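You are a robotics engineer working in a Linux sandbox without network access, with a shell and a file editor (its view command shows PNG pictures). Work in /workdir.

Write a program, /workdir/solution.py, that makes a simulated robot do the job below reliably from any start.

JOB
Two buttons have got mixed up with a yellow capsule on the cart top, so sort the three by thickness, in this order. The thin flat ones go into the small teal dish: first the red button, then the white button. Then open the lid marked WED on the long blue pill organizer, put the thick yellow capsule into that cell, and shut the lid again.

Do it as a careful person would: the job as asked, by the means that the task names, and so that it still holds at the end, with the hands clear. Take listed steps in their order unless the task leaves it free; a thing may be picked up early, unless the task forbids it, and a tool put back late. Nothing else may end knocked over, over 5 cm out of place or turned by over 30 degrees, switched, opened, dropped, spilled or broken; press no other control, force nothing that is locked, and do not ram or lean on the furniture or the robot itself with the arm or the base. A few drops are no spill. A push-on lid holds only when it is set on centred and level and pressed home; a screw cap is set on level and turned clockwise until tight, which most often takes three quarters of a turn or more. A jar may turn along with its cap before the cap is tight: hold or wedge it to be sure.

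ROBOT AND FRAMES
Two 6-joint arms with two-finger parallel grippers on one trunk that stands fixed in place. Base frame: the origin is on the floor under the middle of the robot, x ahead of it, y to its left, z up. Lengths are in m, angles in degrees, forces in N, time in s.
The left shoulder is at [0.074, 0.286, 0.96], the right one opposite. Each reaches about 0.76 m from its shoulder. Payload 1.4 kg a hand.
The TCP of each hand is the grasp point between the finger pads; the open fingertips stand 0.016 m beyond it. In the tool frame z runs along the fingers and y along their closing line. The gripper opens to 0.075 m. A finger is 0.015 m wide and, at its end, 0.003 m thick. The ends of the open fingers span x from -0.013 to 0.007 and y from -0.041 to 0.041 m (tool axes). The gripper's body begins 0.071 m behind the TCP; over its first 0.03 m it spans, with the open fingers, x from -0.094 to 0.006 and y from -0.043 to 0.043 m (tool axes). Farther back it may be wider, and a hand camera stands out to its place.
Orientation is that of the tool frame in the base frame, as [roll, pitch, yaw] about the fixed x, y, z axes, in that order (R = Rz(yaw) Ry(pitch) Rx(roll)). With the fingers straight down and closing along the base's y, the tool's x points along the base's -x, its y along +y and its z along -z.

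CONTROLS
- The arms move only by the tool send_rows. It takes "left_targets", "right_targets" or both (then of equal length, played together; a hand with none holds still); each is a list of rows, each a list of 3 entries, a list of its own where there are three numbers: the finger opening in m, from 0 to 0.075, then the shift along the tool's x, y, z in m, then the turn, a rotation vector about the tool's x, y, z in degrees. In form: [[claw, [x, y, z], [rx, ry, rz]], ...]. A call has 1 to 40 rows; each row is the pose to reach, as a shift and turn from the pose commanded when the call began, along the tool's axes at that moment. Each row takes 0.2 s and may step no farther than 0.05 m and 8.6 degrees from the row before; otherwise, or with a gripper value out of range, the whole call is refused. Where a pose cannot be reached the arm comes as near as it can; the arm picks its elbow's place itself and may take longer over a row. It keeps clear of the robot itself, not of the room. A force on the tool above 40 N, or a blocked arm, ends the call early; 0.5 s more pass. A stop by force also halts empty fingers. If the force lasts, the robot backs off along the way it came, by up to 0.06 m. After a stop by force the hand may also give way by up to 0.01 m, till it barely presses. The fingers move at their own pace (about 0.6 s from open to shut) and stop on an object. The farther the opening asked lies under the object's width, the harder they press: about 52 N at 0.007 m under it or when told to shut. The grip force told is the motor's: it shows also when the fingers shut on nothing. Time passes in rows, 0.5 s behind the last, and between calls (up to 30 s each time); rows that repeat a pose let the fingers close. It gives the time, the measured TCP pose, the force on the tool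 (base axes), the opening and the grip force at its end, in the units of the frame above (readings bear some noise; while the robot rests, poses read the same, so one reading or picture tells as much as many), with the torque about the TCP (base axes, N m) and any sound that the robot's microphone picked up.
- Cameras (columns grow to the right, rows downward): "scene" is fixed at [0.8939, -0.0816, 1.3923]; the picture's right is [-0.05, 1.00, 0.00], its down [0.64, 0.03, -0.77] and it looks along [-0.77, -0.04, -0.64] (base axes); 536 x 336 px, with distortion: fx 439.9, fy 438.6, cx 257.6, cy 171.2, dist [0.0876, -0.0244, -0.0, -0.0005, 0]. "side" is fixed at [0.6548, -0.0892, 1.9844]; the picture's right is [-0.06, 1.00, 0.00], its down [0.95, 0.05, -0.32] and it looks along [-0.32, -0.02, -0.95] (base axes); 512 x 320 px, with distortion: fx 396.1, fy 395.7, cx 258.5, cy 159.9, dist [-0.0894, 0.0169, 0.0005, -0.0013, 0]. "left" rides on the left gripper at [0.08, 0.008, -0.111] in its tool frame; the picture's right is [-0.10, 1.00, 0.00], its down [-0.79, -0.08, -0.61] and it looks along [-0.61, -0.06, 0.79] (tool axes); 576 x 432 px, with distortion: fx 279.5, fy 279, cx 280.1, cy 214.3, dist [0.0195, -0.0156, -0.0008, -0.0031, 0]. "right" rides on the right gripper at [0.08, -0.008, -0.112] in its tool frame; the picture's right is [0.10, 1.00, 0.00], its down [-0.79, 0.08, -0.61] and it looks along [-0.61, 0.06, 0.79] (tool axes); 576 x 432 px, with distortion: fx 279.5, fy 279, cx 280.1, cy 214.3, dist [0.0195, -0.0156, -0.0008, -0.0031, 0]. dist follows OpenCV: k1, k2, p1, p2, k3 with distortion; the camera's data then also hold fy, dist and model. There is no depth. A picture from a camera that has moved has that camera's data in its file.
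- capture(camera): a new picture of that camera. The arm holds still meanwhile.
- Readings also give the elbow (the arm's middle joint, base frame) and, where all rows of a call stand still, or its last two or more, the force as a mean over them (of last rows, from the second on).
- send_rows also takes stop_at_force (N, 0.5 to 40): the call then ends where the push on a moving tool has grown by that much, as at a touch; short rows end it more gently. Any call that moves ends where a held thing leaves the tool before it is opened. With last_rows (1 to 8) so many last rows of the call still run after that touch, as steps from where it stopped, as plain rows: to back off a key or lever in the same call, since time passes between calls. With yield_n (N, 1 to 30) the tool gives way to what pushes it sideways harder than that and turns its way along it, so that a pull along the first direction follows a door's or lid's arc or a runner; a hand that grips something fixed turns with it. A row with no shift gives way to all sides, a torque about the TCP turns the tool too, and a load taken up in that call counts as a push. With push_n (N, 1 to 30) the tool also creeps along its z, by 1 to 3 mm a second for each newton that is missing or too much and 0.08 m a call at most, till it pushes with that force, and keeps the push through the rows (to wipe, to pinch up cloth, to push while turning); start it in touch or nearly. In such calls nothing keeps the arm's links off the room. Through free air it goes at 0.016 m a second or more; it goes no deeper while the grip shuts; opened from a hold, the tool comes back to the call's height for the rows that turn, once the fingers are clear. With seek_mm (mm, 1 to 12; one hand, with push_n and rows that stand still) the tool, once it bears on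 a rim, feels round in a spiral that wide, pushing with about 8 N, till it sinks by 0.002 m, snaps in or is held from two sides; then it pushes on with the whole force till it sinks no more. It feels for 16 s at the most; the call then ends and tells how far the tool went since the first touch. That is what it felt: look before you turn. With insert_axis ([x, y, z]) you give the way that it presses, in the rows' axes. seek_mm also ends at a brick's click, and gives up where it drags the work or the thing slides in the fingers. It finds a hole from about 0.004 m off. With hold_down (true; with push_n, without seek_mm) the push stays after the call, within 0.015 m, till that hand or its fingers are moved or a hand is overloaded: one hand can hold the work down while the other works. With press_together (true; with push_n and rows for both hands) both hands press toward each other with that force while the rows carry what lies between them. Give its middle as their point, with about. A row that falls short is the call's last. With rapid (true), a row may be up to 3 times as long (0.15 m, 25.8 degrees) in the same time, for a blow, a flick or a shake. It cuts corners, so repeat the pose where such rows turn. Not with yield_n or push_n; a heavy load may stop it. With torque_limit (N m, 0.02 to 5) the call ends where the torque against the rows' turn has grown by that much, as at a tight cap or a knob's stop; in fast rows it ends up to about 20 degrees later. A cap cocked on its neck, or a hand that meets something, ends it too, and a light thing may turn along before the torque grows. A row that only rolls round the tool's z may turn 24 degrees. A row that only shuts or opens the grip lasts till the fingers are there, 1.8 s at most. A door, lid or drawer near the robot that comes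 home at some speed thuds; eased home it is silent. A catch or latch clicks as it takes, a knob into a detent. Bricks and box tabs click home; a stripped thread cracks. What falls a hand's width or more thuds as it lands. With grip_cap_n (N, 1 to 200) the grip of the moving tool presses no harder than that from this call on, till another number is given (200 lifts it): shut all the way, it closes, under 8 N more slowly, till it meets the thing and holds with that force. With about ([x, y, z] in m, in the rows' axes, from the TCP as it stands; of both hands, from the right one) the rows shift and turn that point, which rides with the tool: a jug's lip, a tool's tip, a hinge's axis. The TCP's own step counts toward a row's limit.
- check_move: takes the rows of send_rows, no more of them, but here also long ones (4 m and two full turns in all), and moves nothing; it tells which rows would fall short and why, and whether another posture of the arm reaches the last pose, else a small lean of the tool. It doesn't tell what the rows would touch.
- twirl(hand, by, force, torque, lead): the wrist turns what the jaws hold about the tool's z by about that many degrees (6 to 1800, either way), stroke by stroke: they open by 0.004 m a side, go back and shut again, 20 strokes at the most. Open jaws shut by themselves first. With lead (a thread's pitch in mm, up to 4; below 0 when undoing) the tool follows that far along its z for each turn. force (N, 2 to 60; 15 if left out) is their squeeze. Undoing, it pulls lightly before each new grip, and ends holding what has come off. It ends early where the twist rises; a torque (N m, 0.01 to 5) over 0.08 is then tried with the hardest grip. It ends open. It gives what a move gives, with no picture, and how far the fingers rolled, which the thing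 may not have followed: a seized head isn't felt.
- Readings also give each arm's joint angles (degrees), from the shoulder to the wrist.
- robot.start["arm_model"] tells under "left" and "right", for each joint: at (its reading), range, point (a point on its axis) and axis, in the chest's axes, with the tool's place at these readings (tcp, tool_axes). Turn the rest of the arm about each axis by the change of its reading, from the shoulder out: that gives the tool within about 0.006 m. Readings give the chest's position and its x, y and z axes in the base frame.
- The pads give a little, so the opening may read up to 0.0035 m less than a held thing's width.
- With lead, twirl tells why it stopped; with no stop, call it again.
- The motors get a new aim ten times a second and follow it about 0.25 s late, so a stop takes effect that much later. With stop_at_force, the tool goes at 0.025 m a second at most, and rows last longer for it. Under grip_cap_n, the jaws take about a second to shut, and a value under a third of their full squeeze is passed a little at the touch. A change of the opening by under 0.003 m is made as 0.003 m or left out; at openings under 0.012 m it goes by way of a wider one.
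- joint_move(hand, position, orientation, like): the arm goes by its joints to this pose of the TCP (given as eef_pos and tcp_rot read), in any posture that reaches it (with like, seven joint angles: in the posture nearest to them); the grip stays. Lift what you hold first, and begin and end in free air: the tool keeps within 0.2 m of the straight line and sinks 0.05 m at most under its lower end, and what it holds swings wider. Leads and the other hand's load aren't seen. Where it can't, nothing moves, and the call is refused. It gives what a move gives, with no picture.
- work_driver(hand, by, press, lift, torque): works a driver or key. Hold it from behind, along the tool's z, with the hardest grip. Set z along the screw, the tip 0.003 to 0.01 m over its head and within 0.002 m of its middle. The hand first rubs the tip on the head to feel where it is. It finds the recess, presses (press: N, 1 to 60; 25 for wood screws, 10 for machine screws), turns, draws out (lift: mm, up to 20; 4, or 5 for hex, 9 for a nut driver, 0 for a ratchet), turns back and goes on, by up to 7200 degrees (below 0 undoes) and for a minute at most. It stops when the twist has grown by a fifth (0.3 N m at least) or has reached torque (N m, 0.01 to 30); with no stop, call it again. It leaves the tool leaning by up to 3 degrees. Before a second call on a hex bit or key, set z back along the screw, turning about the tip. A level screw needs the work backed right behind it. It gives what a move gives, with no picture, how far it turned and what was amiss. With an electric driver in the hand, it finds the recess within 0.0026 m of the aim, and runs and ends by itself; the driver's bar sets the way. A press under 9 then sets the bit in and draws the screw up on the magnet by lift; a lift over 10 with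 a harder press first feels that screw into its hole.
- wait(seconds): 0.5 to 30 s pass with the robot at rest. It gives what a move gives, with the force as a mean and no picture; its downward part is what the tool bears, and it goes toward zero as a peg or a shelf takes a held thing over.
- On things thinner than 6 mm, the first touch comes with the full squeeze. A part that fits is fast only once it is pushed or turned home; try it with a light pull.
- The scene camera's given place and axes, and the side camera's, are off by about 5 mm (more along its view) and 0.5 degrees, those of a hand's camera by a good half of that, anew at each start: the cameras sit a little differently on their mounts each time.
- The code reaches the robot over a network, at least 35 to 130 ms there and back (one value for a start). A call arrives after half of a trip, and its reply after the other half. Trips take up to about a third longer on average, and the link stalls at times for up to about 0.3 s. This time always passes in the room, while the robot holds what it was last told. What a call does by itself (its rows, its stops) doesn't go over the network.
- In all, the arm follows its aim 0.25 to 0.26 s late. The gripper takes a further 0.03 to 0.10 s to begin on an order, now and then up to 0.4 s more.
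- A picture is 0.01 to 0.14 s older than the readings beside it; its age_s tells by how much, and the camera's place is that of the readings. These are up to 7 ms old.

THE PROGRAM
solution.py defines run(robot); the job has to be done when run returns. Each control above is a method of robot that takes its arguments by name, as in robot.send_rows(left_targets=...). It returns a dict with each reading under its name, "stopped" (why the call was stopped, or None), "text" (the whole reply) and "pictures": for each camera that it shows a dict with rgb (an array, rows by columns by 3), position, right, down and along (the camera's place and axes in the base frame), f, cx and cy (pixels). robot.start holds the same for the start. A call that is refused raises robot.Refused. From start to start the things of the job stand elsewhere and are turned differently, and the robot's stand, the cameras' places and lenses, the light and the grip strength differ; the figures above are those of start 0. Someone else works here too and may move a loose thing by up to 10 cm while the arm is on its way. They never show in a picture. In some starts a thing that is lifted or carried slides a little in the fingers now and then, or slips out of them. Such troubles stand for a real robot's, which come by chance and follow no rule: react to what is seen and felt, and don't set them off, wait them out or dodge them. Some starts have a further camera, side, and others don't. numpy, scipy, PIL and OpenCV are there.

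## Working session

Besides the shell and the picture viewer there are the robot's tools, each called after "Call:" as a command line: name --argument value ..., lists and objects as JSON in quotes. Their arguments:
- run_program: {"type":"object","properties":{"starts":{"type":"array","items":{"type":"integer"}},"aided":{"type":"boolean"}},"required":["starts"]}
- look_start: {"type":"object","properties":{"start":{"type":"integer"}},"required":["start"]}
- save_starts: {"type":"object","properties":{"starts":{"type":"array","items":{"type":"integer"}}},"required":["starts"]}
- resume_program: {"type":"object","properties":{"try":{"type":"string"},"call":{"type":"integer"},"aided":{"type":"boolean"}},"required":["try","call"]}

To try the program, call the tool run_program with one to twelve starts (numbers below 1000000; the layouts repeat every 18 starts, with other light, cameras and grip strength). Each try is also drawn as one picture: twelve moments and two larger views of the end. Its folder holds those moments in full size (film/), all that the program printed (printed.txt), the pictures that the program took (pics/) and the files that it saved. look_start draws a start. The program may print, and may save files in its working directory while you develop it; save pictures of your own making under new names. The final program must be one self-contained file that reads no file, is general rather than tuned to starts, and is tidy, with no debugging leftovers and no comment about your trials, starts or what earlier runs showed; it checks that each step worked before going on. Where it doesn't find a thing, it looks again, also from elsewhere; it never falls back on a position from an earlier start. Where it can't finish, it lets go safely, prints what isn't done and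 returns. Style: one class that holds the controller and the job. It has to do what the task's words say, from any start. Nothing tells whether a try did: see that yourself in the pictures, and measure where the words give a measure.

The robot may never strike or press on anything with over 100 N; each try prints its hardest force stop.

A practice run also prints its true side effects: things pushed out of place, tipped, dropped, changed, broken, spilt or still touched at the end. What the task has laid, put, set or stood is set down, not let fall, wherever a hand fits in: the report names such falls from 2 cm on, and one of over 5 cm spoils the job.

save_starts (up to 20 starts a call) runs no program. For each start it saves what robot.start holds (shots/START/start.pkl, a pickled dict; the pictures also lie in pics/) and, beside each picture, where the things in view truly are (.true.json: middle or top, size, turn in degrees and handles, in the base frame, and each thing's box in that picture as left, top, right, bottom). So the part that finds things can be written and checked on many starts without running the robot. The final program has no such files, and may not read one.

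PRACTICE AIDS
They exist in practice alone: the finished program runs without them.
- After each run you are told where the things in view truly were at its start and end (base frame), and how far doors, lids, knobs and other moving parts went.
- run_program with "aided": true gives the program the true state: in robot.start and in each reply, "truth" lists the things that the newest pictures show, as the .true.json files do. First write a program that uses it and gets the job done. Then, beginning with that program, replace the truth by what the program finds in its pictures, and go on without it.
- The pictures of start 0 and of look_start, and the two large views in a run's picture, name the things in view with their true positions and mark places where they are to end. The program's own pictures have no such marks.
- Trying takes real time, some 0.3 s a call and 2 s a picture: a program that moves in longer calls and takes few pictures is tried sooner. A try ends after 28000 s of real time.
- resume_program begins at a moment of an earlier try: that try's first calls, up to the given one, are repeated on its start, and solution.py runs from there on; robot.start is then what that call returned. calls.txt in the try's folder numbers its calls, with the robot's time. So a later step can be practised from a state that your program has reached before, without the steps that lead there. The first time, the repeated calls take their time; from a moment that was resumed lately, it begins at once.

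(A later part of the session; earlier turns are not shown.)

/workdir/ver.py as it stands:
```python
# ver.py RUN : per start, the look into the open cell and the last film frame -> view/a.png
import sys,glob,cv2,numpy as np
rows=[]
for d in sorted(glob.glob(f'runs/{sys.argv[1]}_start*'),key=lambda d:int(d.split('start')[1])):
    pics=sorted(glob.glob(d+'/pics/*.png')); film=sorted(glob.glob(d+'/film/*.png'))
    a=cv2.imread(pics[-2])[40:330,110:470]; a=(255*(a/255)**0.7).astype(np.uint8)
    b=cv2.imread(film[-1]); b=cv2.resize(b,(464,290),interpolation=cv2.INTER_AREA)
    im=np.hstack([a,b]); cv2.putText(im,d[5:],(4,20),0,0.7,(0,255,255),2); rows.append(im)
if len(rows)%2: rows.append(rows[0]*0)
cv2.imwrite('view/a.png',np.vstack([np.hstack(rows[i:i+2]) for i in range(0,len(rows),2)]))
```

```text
truly, at the start (base frame, m): coat button middle [0.39, 0.004, 0.802], turned 67.0 degrees; pill dish middle [0.568, -0.217, 0.81], turned 80.0 degrees; coat button middle [0.372, -0.065, 0.802], turned 68.0 degrees; morning pill organizer wednesday lid middle [0.444, 0.02, 0.826], turned to -0.0 degrees (shut 0.0, open 110.0); fish oil capsule middle [0.394, 0.097, 0.805], turned 33.0 degrees; morning pill organizer wednesday cell top [0.449, 0.02, 0.804], turned -90.0 degrees; morning pill organizer saturday lid middle [0.444, -0.087, 0.826], turned to -0.0 degrees (shut 0.0, open 110.0); morning pill organizer monday lid middle [0.444, 0.091, 0.826], turned to -0.0 degrees (shut 0.0, open 110.0); morning pill organizer tuesday lid middle [0.444, 0.056, 0.826], turned to -0.0 degrees (shut 0.0, open 110.0); morning pill organizer sunday lid middle [0.444, 0.127, 0.826], turned to -0.0 degrees (shut 0.0, open 110.0); morning pill organizer friday lid middle [0.444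, -0.052, 0.826], turned to -0.0 degrees (shut 0.0, open 110.0); morning pill organizer thursday lid middle [0.444, -0.016, 0.826], turned to -0.0 degrees (shut 0.0, open 110.0); microwave timer middle [0.383, 0.32, 0.93], turned to 0.0 degrees (shut 0.0, open 200.0); morning pill organizer middle [0.449, 0.02, 0.812], turned -90.0 degrees; cart leaf bracket middle [0.339, 0.334, 0.733], turned to 0.0 degrees (shut 0.0, open 90.0); lid middle [0.729, -0.19, 1.01], turned 90.0 degrees
truly, at the end (base frame, m): coat button middle [0.588, -0.22, 0.807], turned 66.0 degrees; pill dish middle [0.568, -0.217, 0.81], turned 80.0 degrees; coat button middle [0.554, -0.22, 0.807], turned 68.0 degrees; morning pill organizer wednesday lid middle [0.45, 0.022, 0.826], turned to -0.0 degrees (shut 0.0, open 110.0); fish oil capsule middle [0.456, 0.016, 0.809], turned -10.0 degrees; morning pill organizer wednesday cell top [0.455, 0.021, 0.804], turned -91.0 degrees; cart leaf bracket middle [0.339, 0.334, 0.733], turned to 0.0 degrees (shut 0.0, open 90.0); morning pill organizer sunday lid middle [0.452, 0.129, 0.826], turned to -0.0 degrees (shut 0.0, open 110.0); morning pill organizer monday lid middle [0.452, 0.093, 0.826], turned to -0.0 degrees (shut 0.0, open 110.0); morning pill organizer saturday lid middle [0.448, -0.085, 0.826], turned to -0.0 degrees (shut 0.0, open 110.0); morning pill organizer tuesday lid middle [0.451, 0.057, 0.826], turned to -0.0 degrees (shut 0.0, open 110.0); morning pill organizer friday lid middle [0.449, -0.05, 0.826], turned to -0.0 degrees (shut 0.0, open 110.0); microwave door middle [0.403, 0.576, 0.972], turned to 0.0 degrees (shut 0.0, open 100.0); morning pill organizer middle [0.455, 0.022, 0.812], turned -91.0 degrees; utensil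 carousel turntable middle [0.5, 0.468, 1.148], turned to 0.0 degrees (shut 0.0, open 360.0); morning pill organizer thursday lid middle [0.449, -0.014, 0.826], turned to -0.0 degrees (shut 0.0, open 110.0)
truly, parts that move: morning pill organizer wednesday lid turns from 0 (shut) to 110 (open) degrees: -0 at the start, -0 to 104.9 on the way, -0 at the end; morning pill organizer saturday lid turns from 0 (shut) to 110 (open) degrees: -0 at the start, -0 to -0 on the way, -0 at the end; morning pill organizer monday lid turns from 0 (shut) to 110 (open) degrees: -0 at the start, -0 to -0 on the way, -0 at the end; morning pill organizer tuesday lid turns from 0 (shut) to 110 (open) degrees: -0 at the start, -0 to -0 on the way, -0 at the end; morning pill organizer sunday lid turns from 0 (shut) to 110 (open) degrees: -0 at the start, -0 to -0 on the way, -0 at the end; morning pill organizer friday lid turns from 0 (shut) to 110 (open) degrees: -0 at the start, -0 to -0 on the way, -0 at the end; morning pill organizer thursday lid turns from 0 (shut) to 110 (open) degrees: -0 at the start, -0 to -0 on the way, -0 at the end; microwave timer turns from 0 (shut) to 200 (open) degrees: 0 at the start, 0 to 0 on the way, 0 at the end

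start 144: the program ran to its end; ended at 388 s after 171 calls; force stops 0; side effects: none; picture: runs/065_start144/film.png
truly, at the start (base frame, m): coat button middle [0.356, -0.119, 0.802], turned -9.0 degrees; pill dish middle [0.47, -0.217, 0.81], turned 0.0 degrees; coat button middle [0.379, -0.207, 0.802], turned 74.0 degrees; morning pill organizer wednesday lid middle [0.465, -0.027, 0.826], turned to -0.0 degrees (shut 0.0, open 110.0); fish oil capsule middle [0.38, 0.039, 0.805], turned 160.0 degrees; morning pill organizer wednesday cell top [0.47, -0.027, 0.804], turned -90.0 degrees; morning pill organizer saturday lid middle [0.465, -0.134, 0.826], turned to -0.0 degrees (shut 0.0, open 110.0); microwave power dial middle [0.383, 0.32, 1.04], turned to 180.0 degrees (shut 0.0, open 180.0); morning pill organizer friday lid middle [0.465, -0.099, 0.826], turned to -0.0 degrees (shut 0.0, open 110.0); microwave timer middle [0.383, 0.32, 0.93], turned to 0.0 degrees (shut 0.0, open 200.0); morning pill organizer sunday lid middle [0.465, 0.08, 0.826], turned to -0.0 degrees (shut 0.0, open 110.0); morning pill organizer thursday lid middle [0.465, -0.063, 0.826], turned to -0.0 degrees (shut 0.0, open 110.0); morning pill organizer monday lid middle [0.465, 0.044, 0.826], turned to -0.0 degrees (shut 0.0, open 110.0); morning pill organizer tuesday lid middle [0.465, 0.009, 0.826], turned to -0.0 degrees (shut 0.0, open 110.0); morning pill organizer middle [0.47, -0.027, 0.812], turned -90.0 degrees; cart leaf bracket middle [0.339, 0.334, 0.733], turned to 0.0 degrees (shut 0.0, open 90.0)
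truly, at the end (base frame, m): coat button middle [0.487, -0.219, 0.807], turned -11.0 degrees; pill dish middle [0.471, -0.219, 0.81], turned -1.0 degrees; coat button middle [0.455, -0.22, 0.807], turned 74.0 degrees; morning pill organizer wednesday lid middle [0.47, -0.028, 0.826], turned to -0.0 degrees (shut 0.0, open 110.0); morning pill organizer wednesday cell top [0.475, -0.028, 0.804], turned -92.0 degrees; microwave power dial middle [0.383, 0.32, 1.04], turned to 180.0 degrees (shut 0.0, open 180.0); cart leaf bracket middle [0.339, 0.334, 0.733], turned to 0.0 degrees (shut 0.0, open 90.0); morning pill organizer saturday lid middle [0.466, -0.135, 0.826], turned to -0.0 degrees (shut 0.0, open 110.0); morning pill organizer friday lid middle [0.468, -0.099, 0.826], turned to -0.0 degrees (shut 0.0, open 110.0); microwave door middle [0.403, 0.576, 0.972], turned to 0.0 degrees (shut 0.0, open 100.0); morning pill organizer thursday lid middle [0.469, -0.063, 0.826], turned to -0.0 degrees (shut 0.0, open 110.0); morning pill organizer sunday lid middle [0.474, 0.079, 0.826], turned to -0.0 degrees (shut 0.0, open 110.0); utensil carousel turntable middle [0.5, 0.468, 1.148], turned to 0.0 degrees (shut 0.0, open 360.0); morning pill organizer monday lid middle [0.473, 0.044, 0.826], turned to -0.0 degrees (shut 0.0, open 110.0); morning pill organizer middle [0.475, -0.028, 0.812], turned -92.0 degrees; morning pill organizer tuesday lid middle [0.472, 0.008, 0.826], turned to -0.0 degrees (shut 0.0, open 110.0)
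truly, parts that move: morning pill organizer wednesday lid turns from 0 (shut) to 110 (open) degrees: -0 at the start, -0 to 107.1 on the way, -0 at the end; morning pill organizer saturday lid turns from 0 (shut) to 110 (open) degrees: -0 at the start, -0 to -0 on the way, -0 at the end; microwave power dial turns from 0 (shut) to 180 (open) degrees: 180 at the start, 180 to 180 on the way, 180 at the end; morning pill organizer friday lid turns from 0 (shut) to 110 (open) degrees: -0 at the start, -0 to -0 on the way, -0 at the end; microwave timer turns from 0 (shut) to 200 (open) degrees: 0 at the start, 0 to 0 on the way, 0 at the end; morning pill organizer sunday lid turns from 0 (shut) to 110 (open) degrees: -0 at the start, -0 to -0 on the way, -0 at the end; morning pill organizer thursday lid turns from 0 (shut) to 110 (open) degrees: -0 at the start, -0 to -0 on the way, -0 at the end; morning pill organizer monday lid turns from 0 (shut) to 110 (open) degrees: -0 at the start, -0 to -0 on the way, -0 at the end

start 145: the program ran to its end; ended at 383 s after 167 calls; force stops 0; side effects: none; picture: runs/065_start145/film.png
truly, at the start (base frame, m): coat button middle [0.393, 0.035, 0.802], turned 26.0 degrees; pill dish middle [0.548, -0.111, 0.81], turned 45.0 degrees; coat button middle [0.356, -0.113, 0.802], turned -94.0 degrees; morning pill organizer wednesday lid middle [0.465, 0.106, 0.826], turned to -0.0 degrees (shut 0.0, open 110.0); fish oil capsule middle [0.385, 0.109, 0.805], turned -159.0 degrees; morning pill organizer wednesday cell top [0.47, 0.106, 0.804], turned -90.0 degrees; microwave power dial middle [0.383, 0.37, 1.04], turned to 180.0 degrees (shut 0.0, open 180.0); microwave timer middle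 [0.383, 0.37, 0.93], turned to 0.0 degrees (shut 0.0, open 200.0); morning pill organizer monday lid middle [0.465, 0.177, 0.826], turned to -0.0 degrees (shut 0.0, open 110.0); morning pill organizer sunday lid middle [0.465, 0.213, 0.826], turned to -0.0 degrees (shut 0.0, open 110.0); morning pill organizer tuesday lid middle [0.465, 0.142, 0.826], turned to -0.0 degrees (shut 0.0, open 110.0); morning pill organizer thursday lid middle [0.465, 0.07, 0.826], turned to -0.0 degrees (shut 0.0, open 110.0); morning pill organizer saturday lid middle [0.465, -0.001, 0.826], turned to -0.0 degrees (shut 0.0, open 110.0); morning pill organizer middle [0.47, 0.106, 0.812], turned -90.0 degrees; morning pill organizer friday lid middle [0.465, 0.034, 0.826], turned to -0.0 degrees (shut 0.0, open 110.0); cart leaf bracket middle [0.339, 0.384, 0.733], turned to 0.0 degrees (shut 0.0, open 90.0)
truly, at the end (base frame, m): coat button middle [0.573, -0.11, 0.807], turned 27.0 degrees; pill dish middle [0.549, -0.111, 0.81], turned 45.0 degrees; coat button middle [0.534, -0.113, 0.807], turned -95.0 degrees; morning pill organizer wednesday lid middle [0.472, 0.106, 0.826], turned to -0.0 degrees (shut 0.0, open 110.0); fish oil capsule middle [0.48, 0.109, 0.809], turned 176.0 degrees; morning pill organizer wednesday cell top [0.477, 0.106, 0.804], turned -92.0 degrees; morning pill organizer sunday lid middle [0.477, 0.213, 0.826], turned to -0.0 degrees (shut 0.0, open 110.0); cart leaf bracket middle [0.339, 0.384, 0.733], turned to 0.0 degrees (shut 0.0, open 90.0); morning pill organizer monday lid middle [0.475, 0.177, 0.826], turned to -0.0 degrees (shut 0.0, open 110.0); morning pill organizer tuesday lid middle [0.474, 0.142, 0.826], turned to -0.0 degrees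 (shut 0.0, open 110.0); morning pill organizer middle [0.477, 0.106, 0.812], turned -92.0 degrees; morning pill organizer thursday lid middle [0.471, 0.07, 0.826], turned to -0.0 degrees (shut 0.0, open 110.0); morning pill organizer friday lid middle [0.469, 0.035, 0.826], turned to -0.0 degrees (shut 0.0, open 110.0); morning pill organizer saturday lid middle [0.468, -0.001, 0.826], turned to -0.0 degrees (shut 0.0, open 110.0); microwave middle [0.591, 0.57, 0.967], turned -90.0 degrees; cart drop leaf middle [0.315, 0.35, 0.539], turned to -0.0 degrees (shut 0.0, open 90.0)
truly, parts that move: morning pill organizer wednesday lid turns from 0 (shut) to 110 (open) degrees: -0 at the start, -0 to 108.2 on the way, -0 at the end; microwave power dial turns from 0 (shut) to 180 (open) degrees: 180 at the start, 180 to 180 on the way, 180 at the end; microwave timer turns from 0 (shut) to 200 (open) degrees: 0 at the start, 0 to 0 on the way, 0 at the end; morning pill organizer monday lid turns from 0 (shut) to 110 (open) degrees: -0 at the start, -0 to -0 on the way, -0 at the end; morning pill organizer sunday lid turns from 0 (shut) to 110 (open) degrees: -0 at the start, -0 to -0 on the way, -0 at the end; morning pill organizer tuesday lid turns from 0 (shut) to 110 (open) degrees: -0 at the start, -0 to -0 on the way, -0 at the end; morning pill organizer thursday lid turns from 0 (shut) to 110 (open) degrees: -0 at the start, -0 to -0 on the way, -0 at the end; morning pill organizer saturday lid turns from 0 (shut) to 110 (open) degrees: -0 at the start, -0 to -0 on the way, -0 at the end

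start 146: the program ran to its end; ended at 435 s after 190 calls; force stops 0; side effects: none; picture: runs/065_start146/film.png
truly, at the start (base frame, m): coat button middle [0.358, 0.008, 0.802], turned 146.0 degrees; pill dish middle [0.53, -0.174, 0.81], turned -15.0 degrees; coat button middle [0.396, -0.026, 0.802], turned -31.0 degrees; morning pill organizer wednesday lid middle [0.465, 0.059, 0.826], turned to -0.0 degrees (shut 0.0, open 110.0); fish oil capsule middle [0.412, 0.038, 0.805], turned -66.0 degrees; morning pill organizer wednesday cell top [0.47, 0.059, 0.804], turned -90.0 degrees; microwave power dial middle [0.383, 0.32, 1.04], turned to 180.0 degrees (shut 0.0, open 180.0); microwave timer middle [0.383, 0.32, 0.93], turned to 0.0 degrees (shut 0.0, open 200.0); morning pill organizer tuesday lid middle [0.465, 0.095, 0.826], turned to -0.0 degrees (shut 0.0, open 110.0); morning pill organizer monday lid middle [0.465, 0.13, 0.826], turned to -0.0 degrees (shut 0.0, open 110.0); morning pill organizer saturday lid middle [0.465, -0.048, 0.826], turned to -0.0 degrees (shut 0.0, open 110.0); morning pill organizer sunday lid middle [0.465, 0.166, 0.826], turned to -0.0 degrees (shut 0.0, open 110.0); morning pill organizer friday lid middle [0.465, -0.013, 0.826], turned to -0.0 degrees (shut 0.0, open 110.0); morning pill organizer thursday lid middle [0.465, 0.023, 0.826], turned to -0.0 degrees (shut 0.0, open 110.0); morning pill organizer middle [0.47, 0.059, 0.812], turned -90.0 degrees; cart leaf bracket middle [0.339, 0.334, 0.733], turned to 0.0 degrees (shut 0.0, open 90.0)
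truly, at the end (base frame, m): coat button middle [0.517, -0.176, 0.807], turned 146.0 degrees; pill dish middle [0.53, -0.174, 0.81], turned -15.0 degrees; coat button middle [0.551, -0.169, 0.807], turned -15.0 degrees; morning pill organizer wednesday lid middle [0.47, 0.06, 0.826], turned to -0.0 degrees (shut 0.0, open 110.0); fish oil capsule middle [0.481, 0.054, 0.809], turned 4.0 degrees; morning pill organizer wednesday cell top [0.475, 0.06, 0.804], turned -91.0 degrees; microwave power dial middle [0.383, 0.32, 1.04], turned to 180.0 degrees (shut 0.0, open 180.0); cart leaf bracket middle [0.339, 0.334, 0.733], turned to 0.0 degrees (shut 0.0, open 90.0); morning pill organizer sunday lid middle [0.472, 0.167, 0.826], turned to -0.0 degrees (shut 0.0, open 110.0); morning pill organizer monday lid middle [0.471, 0.131, 0.826], turned to -0.0 degrees (shut 0.0, open 110.0); morning pill organizer tuesday lid middle [0.47, 0.095, 0.826], turned to -0.0 degrees (shut 0.0, open 110.0); microwave door middle [0.403, 0.576, 0.972], turned to 0.0 degrees (shut 0.0, open 100.0); morning pill organizer middle [0.475, 0.06, 0.812], turned -91.0 degrees; morning pill organizer saturday lid middle [0.468, -0.047, 0.826], turned to -0.0 degrees (shut 0.0, open 110.0); morning pill organizer thursday lid middle [0.469, 0.024, 0.826], turned to -0.0 degrees (shut 0.0, open 110.0); utensil carousel turntable middle [0.5, 0.468, 1.148], turned to 0.0 degrees (shut 0.0, open 360.0)
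truly, parts that move: morning pill organizer wednesday lid turns from 0 (shut) to 110 (open) degrees: -0 at the start, -0 to 105.9 on the way, -0 at the end; microwave power dial turns from 0 (shut) to 180 (open) degrees: 180 at the start, 180 to 180 on the way, 180 at the end; microwave timer turns from 0 (shut) to 200 (open) degrees: 0 at the start, 0 to 0 on the way, 0 at the end; morning pill organizer tuesday lid turns from 0 (shut) to 110 (open) degrees: -0 at the start, -0 to -0 on the way, -0 at the end; morning pill organizer monday lid turns from 0 (shut) to 110 (open) degrees: -0 at the start, -0 to -0 on the way, -0 at the end; morning pill organizer saturday lid turns from 0 (shut) to 110 (open) degrees: -0 at the start, -0 to -0 on the way, -0 at the end; morning pill organizer sunday lid turns from 0 (shut) to 110 (open) degrees: -0 at the start, -0 to -0 on the way, -0 at the end; morning pill organizer friday lid turns from 0 (shut) to 110 (open) degrees: -0 at the start, -0 to -0 on the way, -0 at the end
```

```bash
cd /workdir && wc -c runs/065_start*/printed.txt && python3 ver.py 065 && cat sheet.py
```

```text
0 runs/065_start140/printed.txt
0 runs/065_start141/printed.txt
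0 runs/065_start142/printed.txt
0 runs/065_start143/printed.txt
0 runs/065_start144/printed.txt
0 runs/065_start145/printed.txt
0 runs/065_start146/printed.txt
0 runs/065_start95/printed.txt
0 runs/065_start96/printed.txt
0 runs/065_start97/printed.txt
0 runs/065_start98/printed.txt
0 runs/065_start99/printed.txt
0 total
import sys,glob,cv2,numpy as np
rows=[]
for r in sys.argv[1:]:
    a,s=r.split('s'); pics=[p for p in sorted(glob.glob(f'runs/0{a}_start{s}/pics/*.png')) if not p.split('/')[-1].startswith('000')]
    t=[]
    for p in pics:
        im=cv2.imread(p)[40:280,150:420]; im=cv2.resize(im,(100,89),interpolation=cv2.INTER_AREA); im=(255*(im/255)**0.75).astype(np.uint8)
        n=p.split('/')[-1]; cv2.putText(im,n[:3]+n[4],(1,87),0,0.35,(0,255,255),1); t.append(im)
    cv2.putText(t[0],s,(1,16),0,0.6,(0,0,255),2)
    while len(t)%18: t.append(t[0]*0)
    rows+= [np.hstack(t[i:i+18]) for i in range(0,len(t),18)]+[np.full((6,1800,3),255,np.uint8)]
cv2.imwrite('view/b.png',np.vstack(rows))
```

View /workdir/view/a.png

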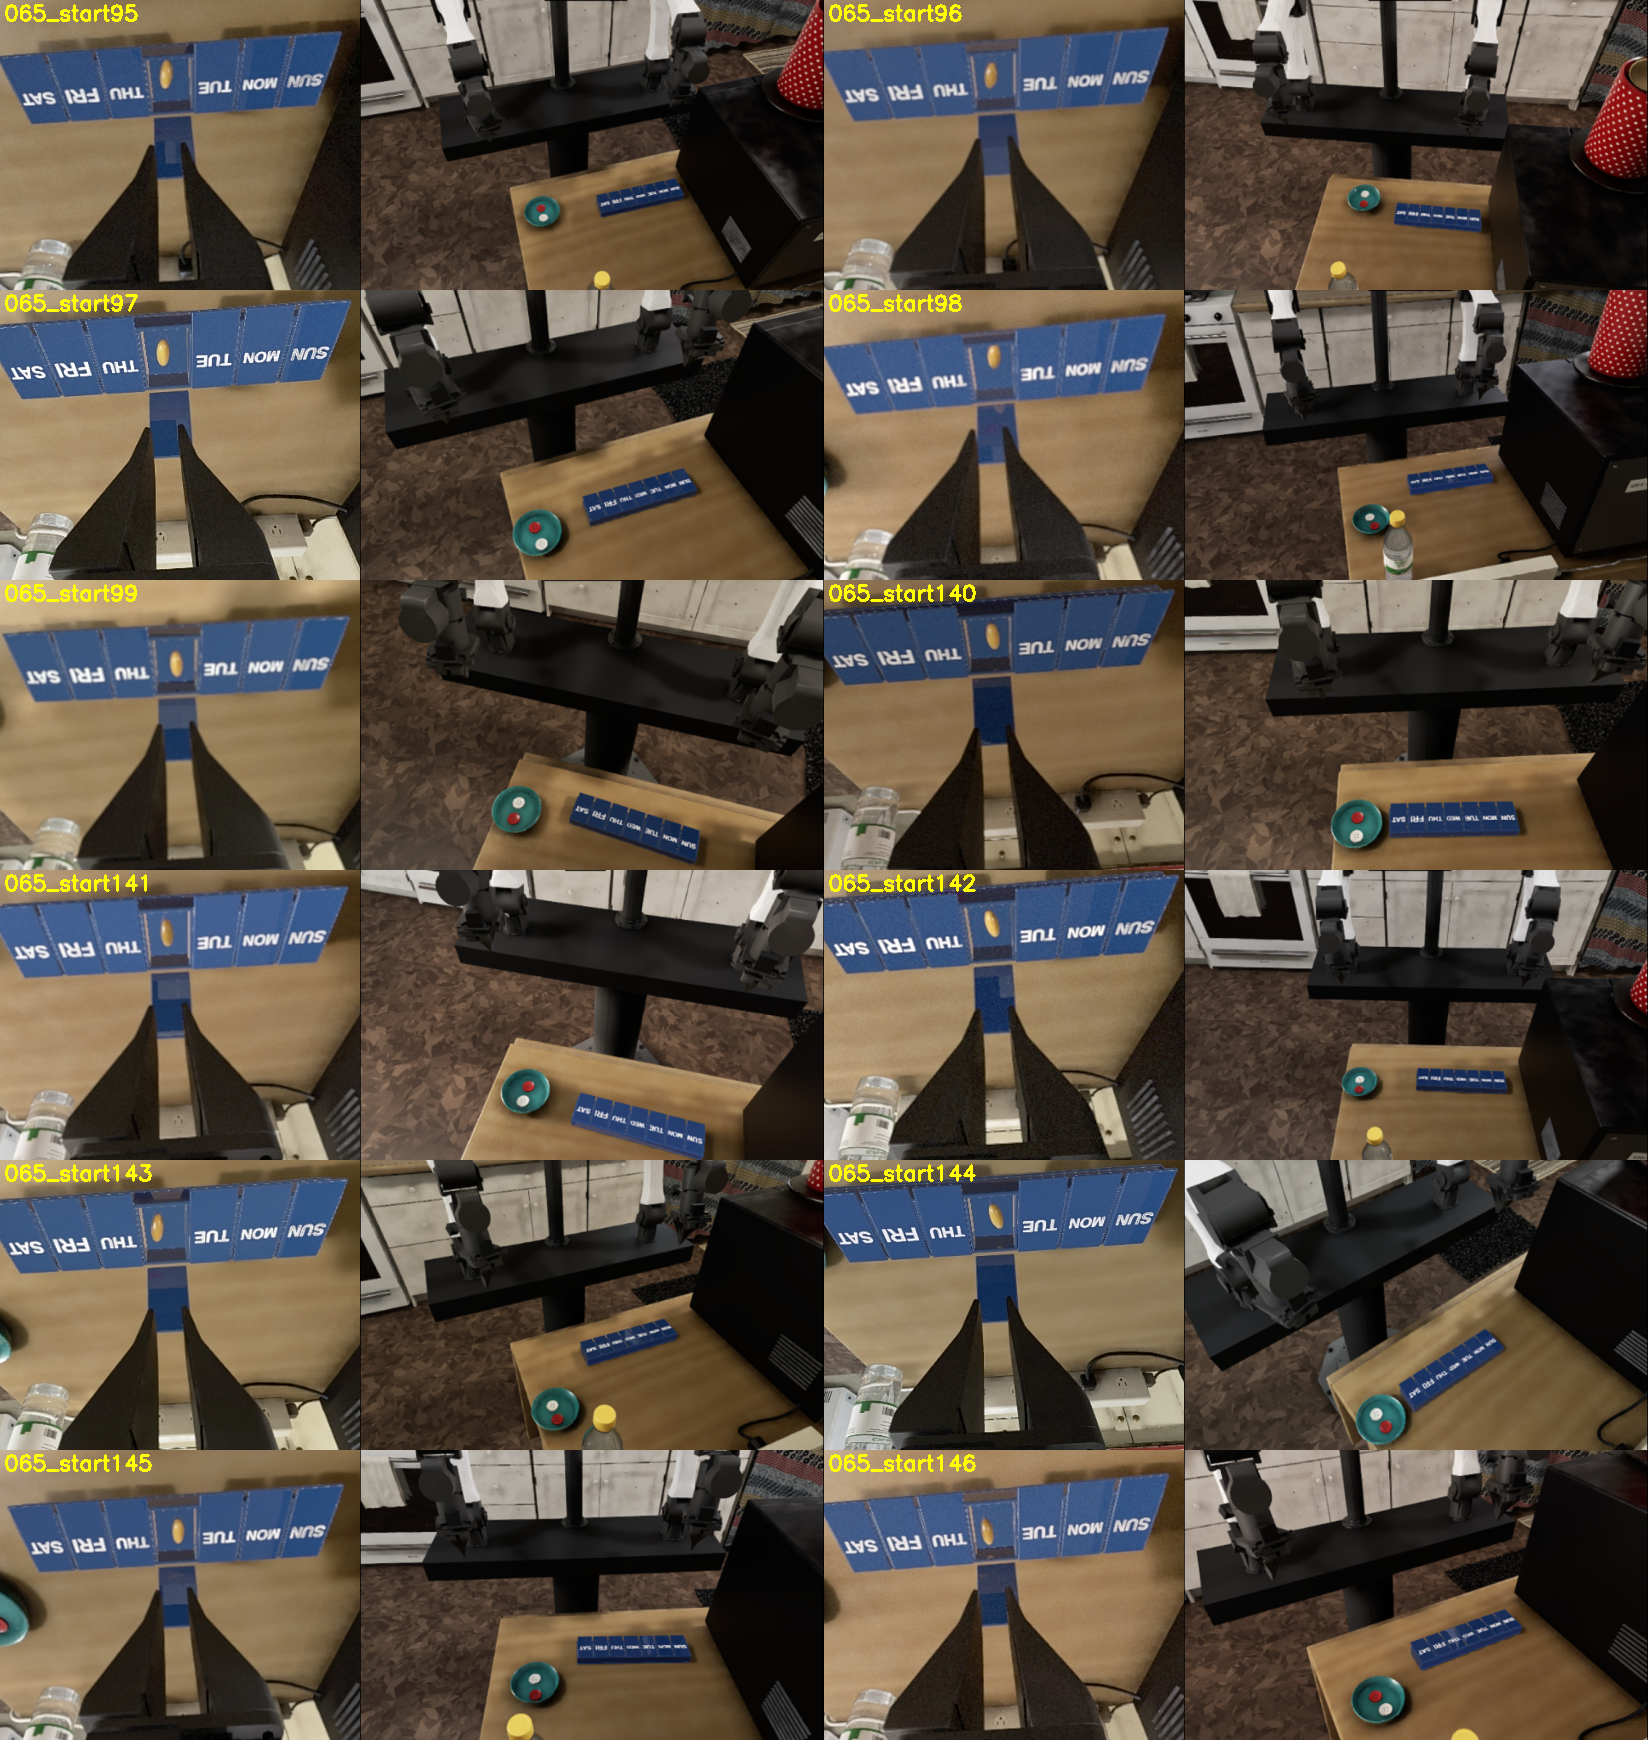

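```bash
cd /workdir && python3 sheet.py 65s95 65s96 65s97 65s98 65s99 65s140 && cp view/b.png view/b1.png && python3 sheet.py 65s141 65s142 65s143 65s144 65s145 65s146 && cp view/b.png view/b2.png; for s in 95 96 97 98 99 140 141 142 143 144 145 146; do echo "$s: calls $(wc -l < runs/065_start$s/calls.txt), last picture $(ls runs/065_start$s/pics/*.png | tail -1 | xargs basename), waits at $(grep ' wait' runs/065_start$s/calls.txt | cut -d' ' -f1 | tr '\n' ' ')"; done
```

```text
95: calls 160, last picture 180_left.png, waits at 92 156 
96: calls 166, last picture 191_left.png, waits at 100 
97: calls 164, last picture 186_left.png, waits at 91 
98: calls 179, last picture 189_left.png, waits at 101 132 
99: calls 170, last picture 188_left.png, waits at 54 166 
140: calls 190, last picture 216_left.png, waits at 88 124 
141: calls 196, last picture 221_left.png, waits at 122 
142: calls 171, last picture 191_left.png, waits at 95 
143: calls 157, last picture 177_left.png, waits at 86 
144: calls 171, last picture 189_left.png, waits at 98 135 
145: calls 167, last picture 190_left.png, waits at 96 
146: calls 190, last picture 216_left.png, waits at 121 154 
```

View /workdir/view/b1.png

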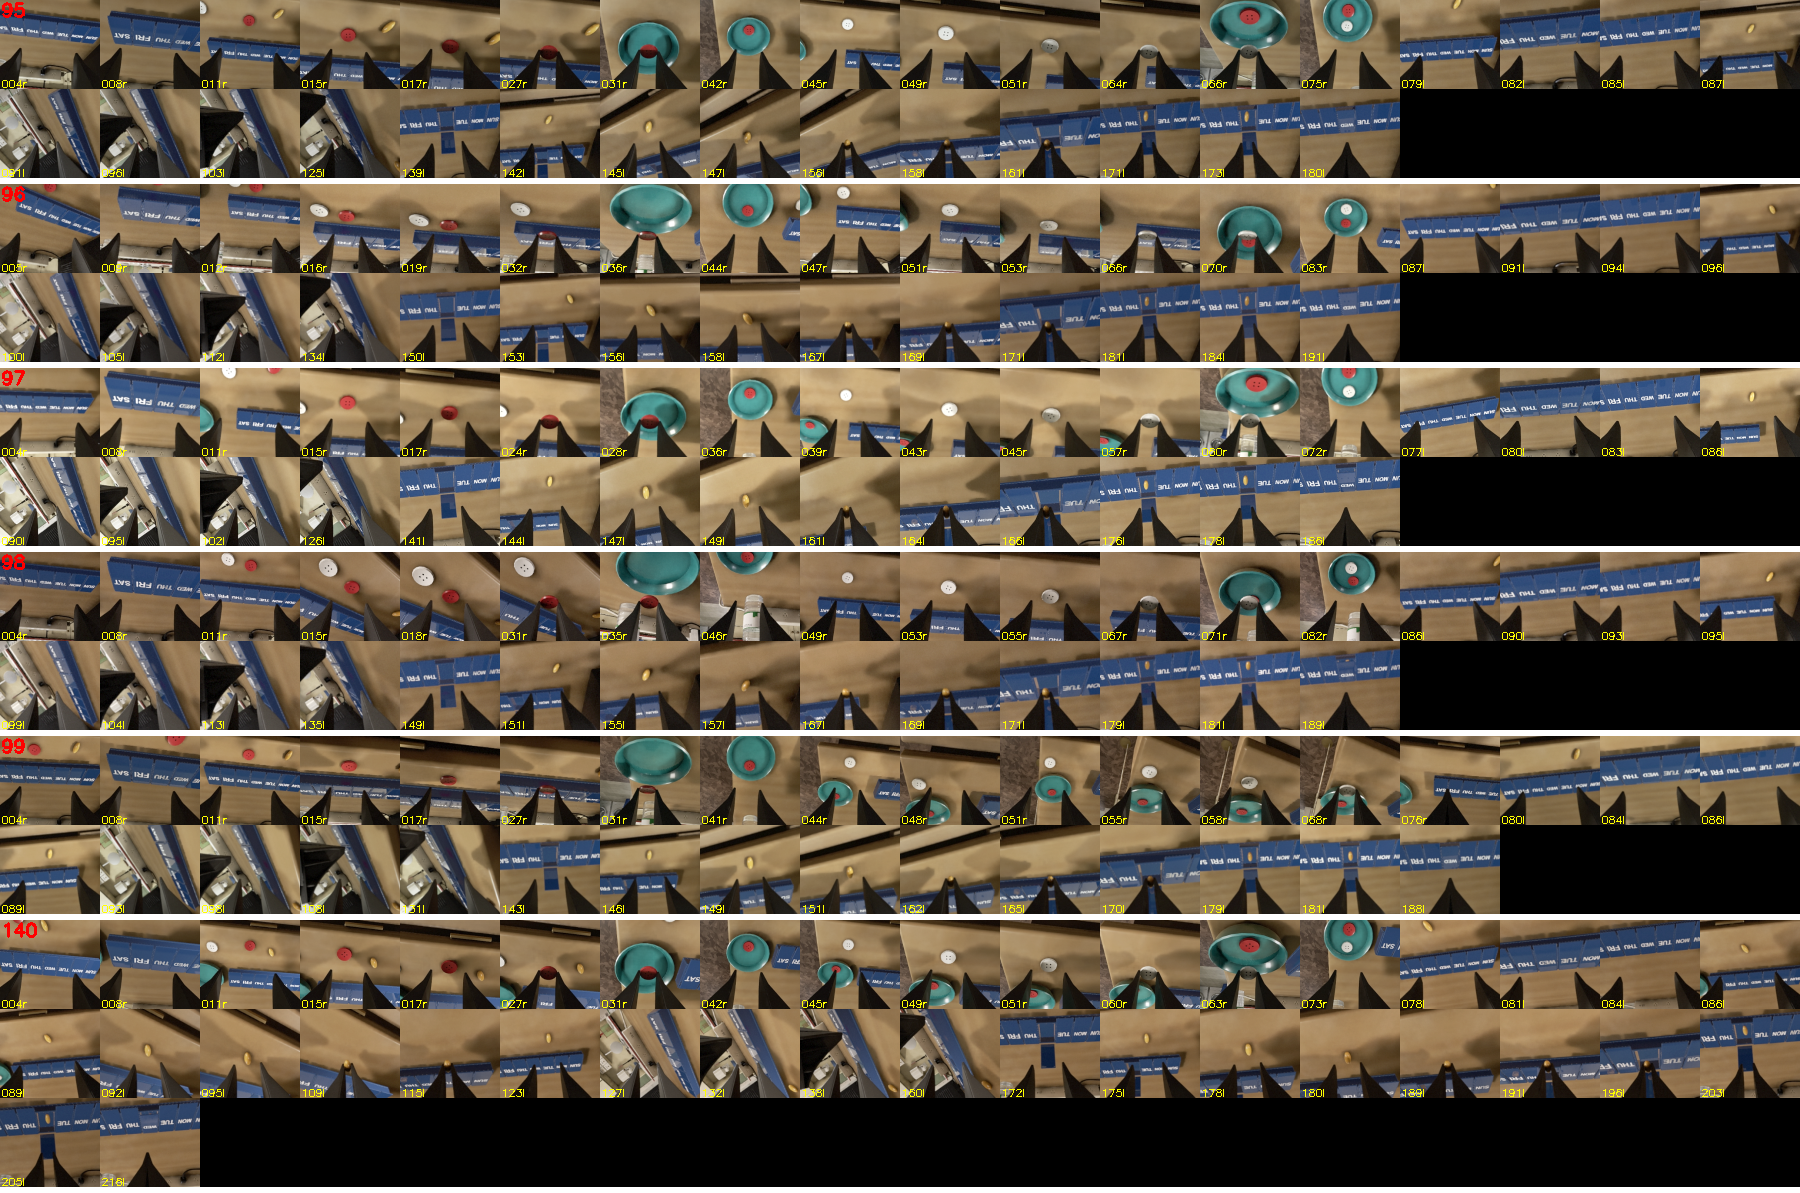

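View /workdir/view/b2.png

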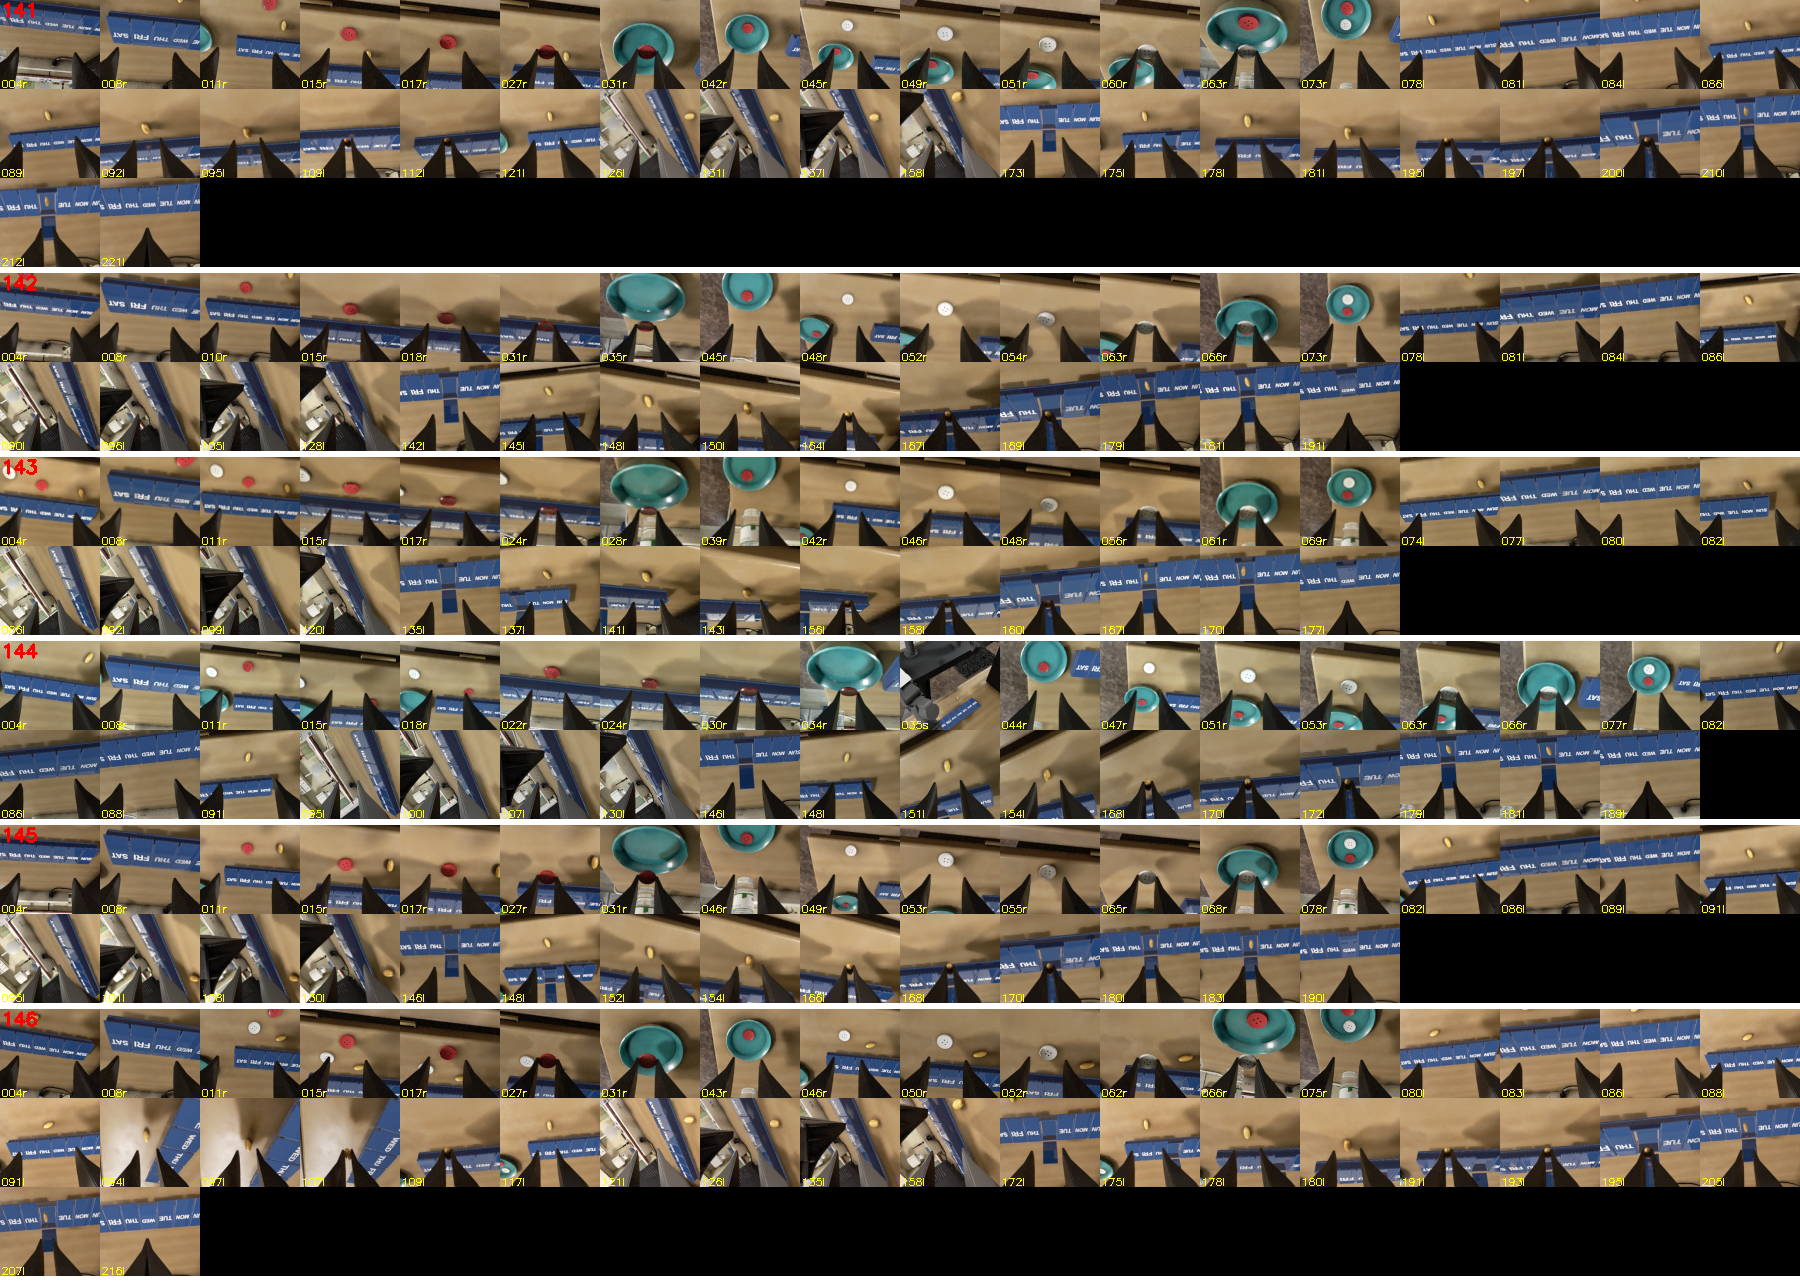

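```bash
cd /workdir && sed -n 40,64p runs/065_start99/calls.txt | tr '\n' ';'; python3 - <<'E'
import cv2,numpy as np
ims=[]
for n in ('055_right','058_right','068_right','076_right'):
    im=cv2.imread(f'/workdir/runs/065_start99/pics/{n}.png'); im=(255*(im/255)**0.75).astype(np.uint8)
    cv2.putText(im,n,(4,24),0,0.8,(0,255,255),2); ims.append(im)
cv2.imwrite('/workdir/view/a.png',np.vstack([np.hstack(ims[:2]),np.hstack(ims[2:])]))
E
```

```text
40 97.8 s send_rows;41 97.8 s capture;42 101.0 s send_rows;43 102.5 s send_rows;44 102.6 s capture;45 105.0 s send_rows;46 106.5 s send_rows;47 108.1 s send_rows;48 109.7 s send_rows;49 111.7 s send_rows;50 114.0 s send_rows;51 116.2 s send_rows;52 116.3 s capture;53 121.1 s send_rows;54 122.2 s wait;55 123.0 s joint_move;56 124.8 s send_rows;57 129.2 s send_rows;58 129.3 s capture;59 137.7 s send_rows;60 141.9 s send_rows;61 142.0 s capture;62 144.4 s send_rows;63 148.7 s send_rows;64 148.8 s capture;
```

View /workdir/view/a.png

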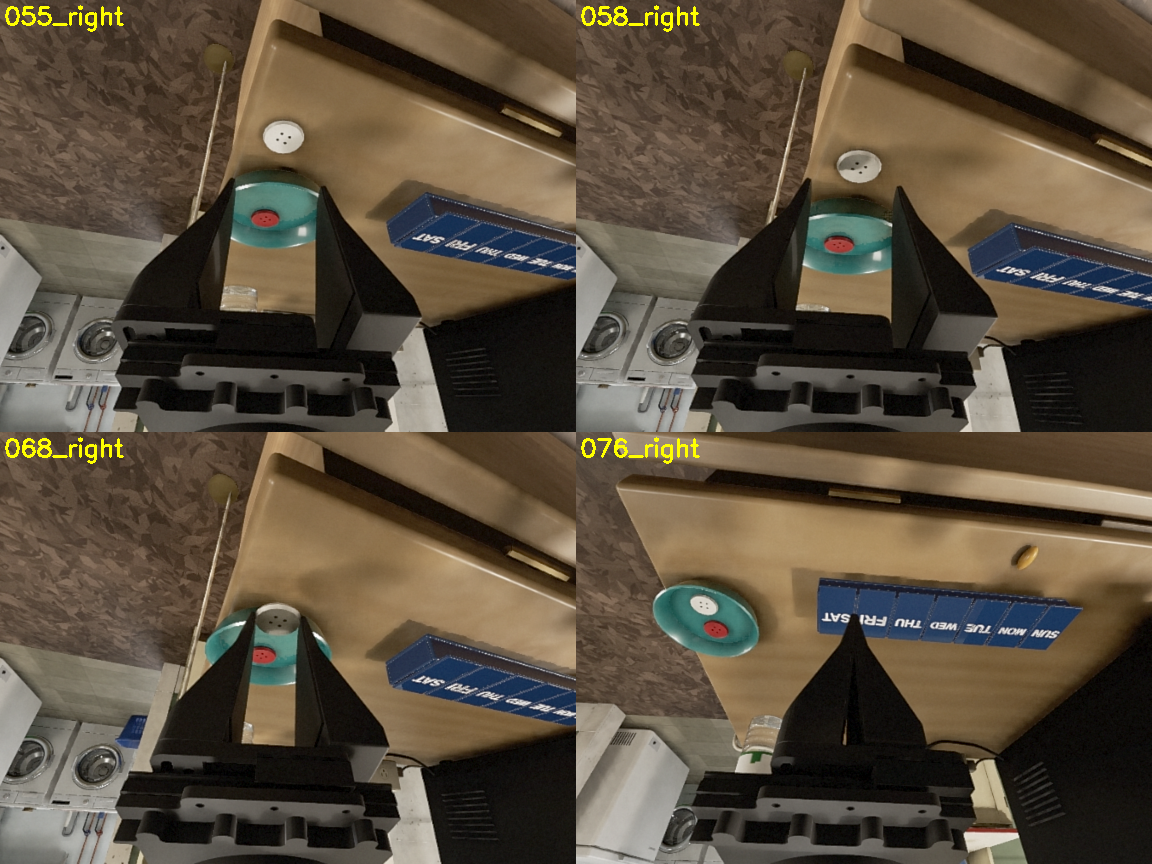

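```bash
cd /workdir && cmp solution.py final_v5.py
```

```text
(no output)
```

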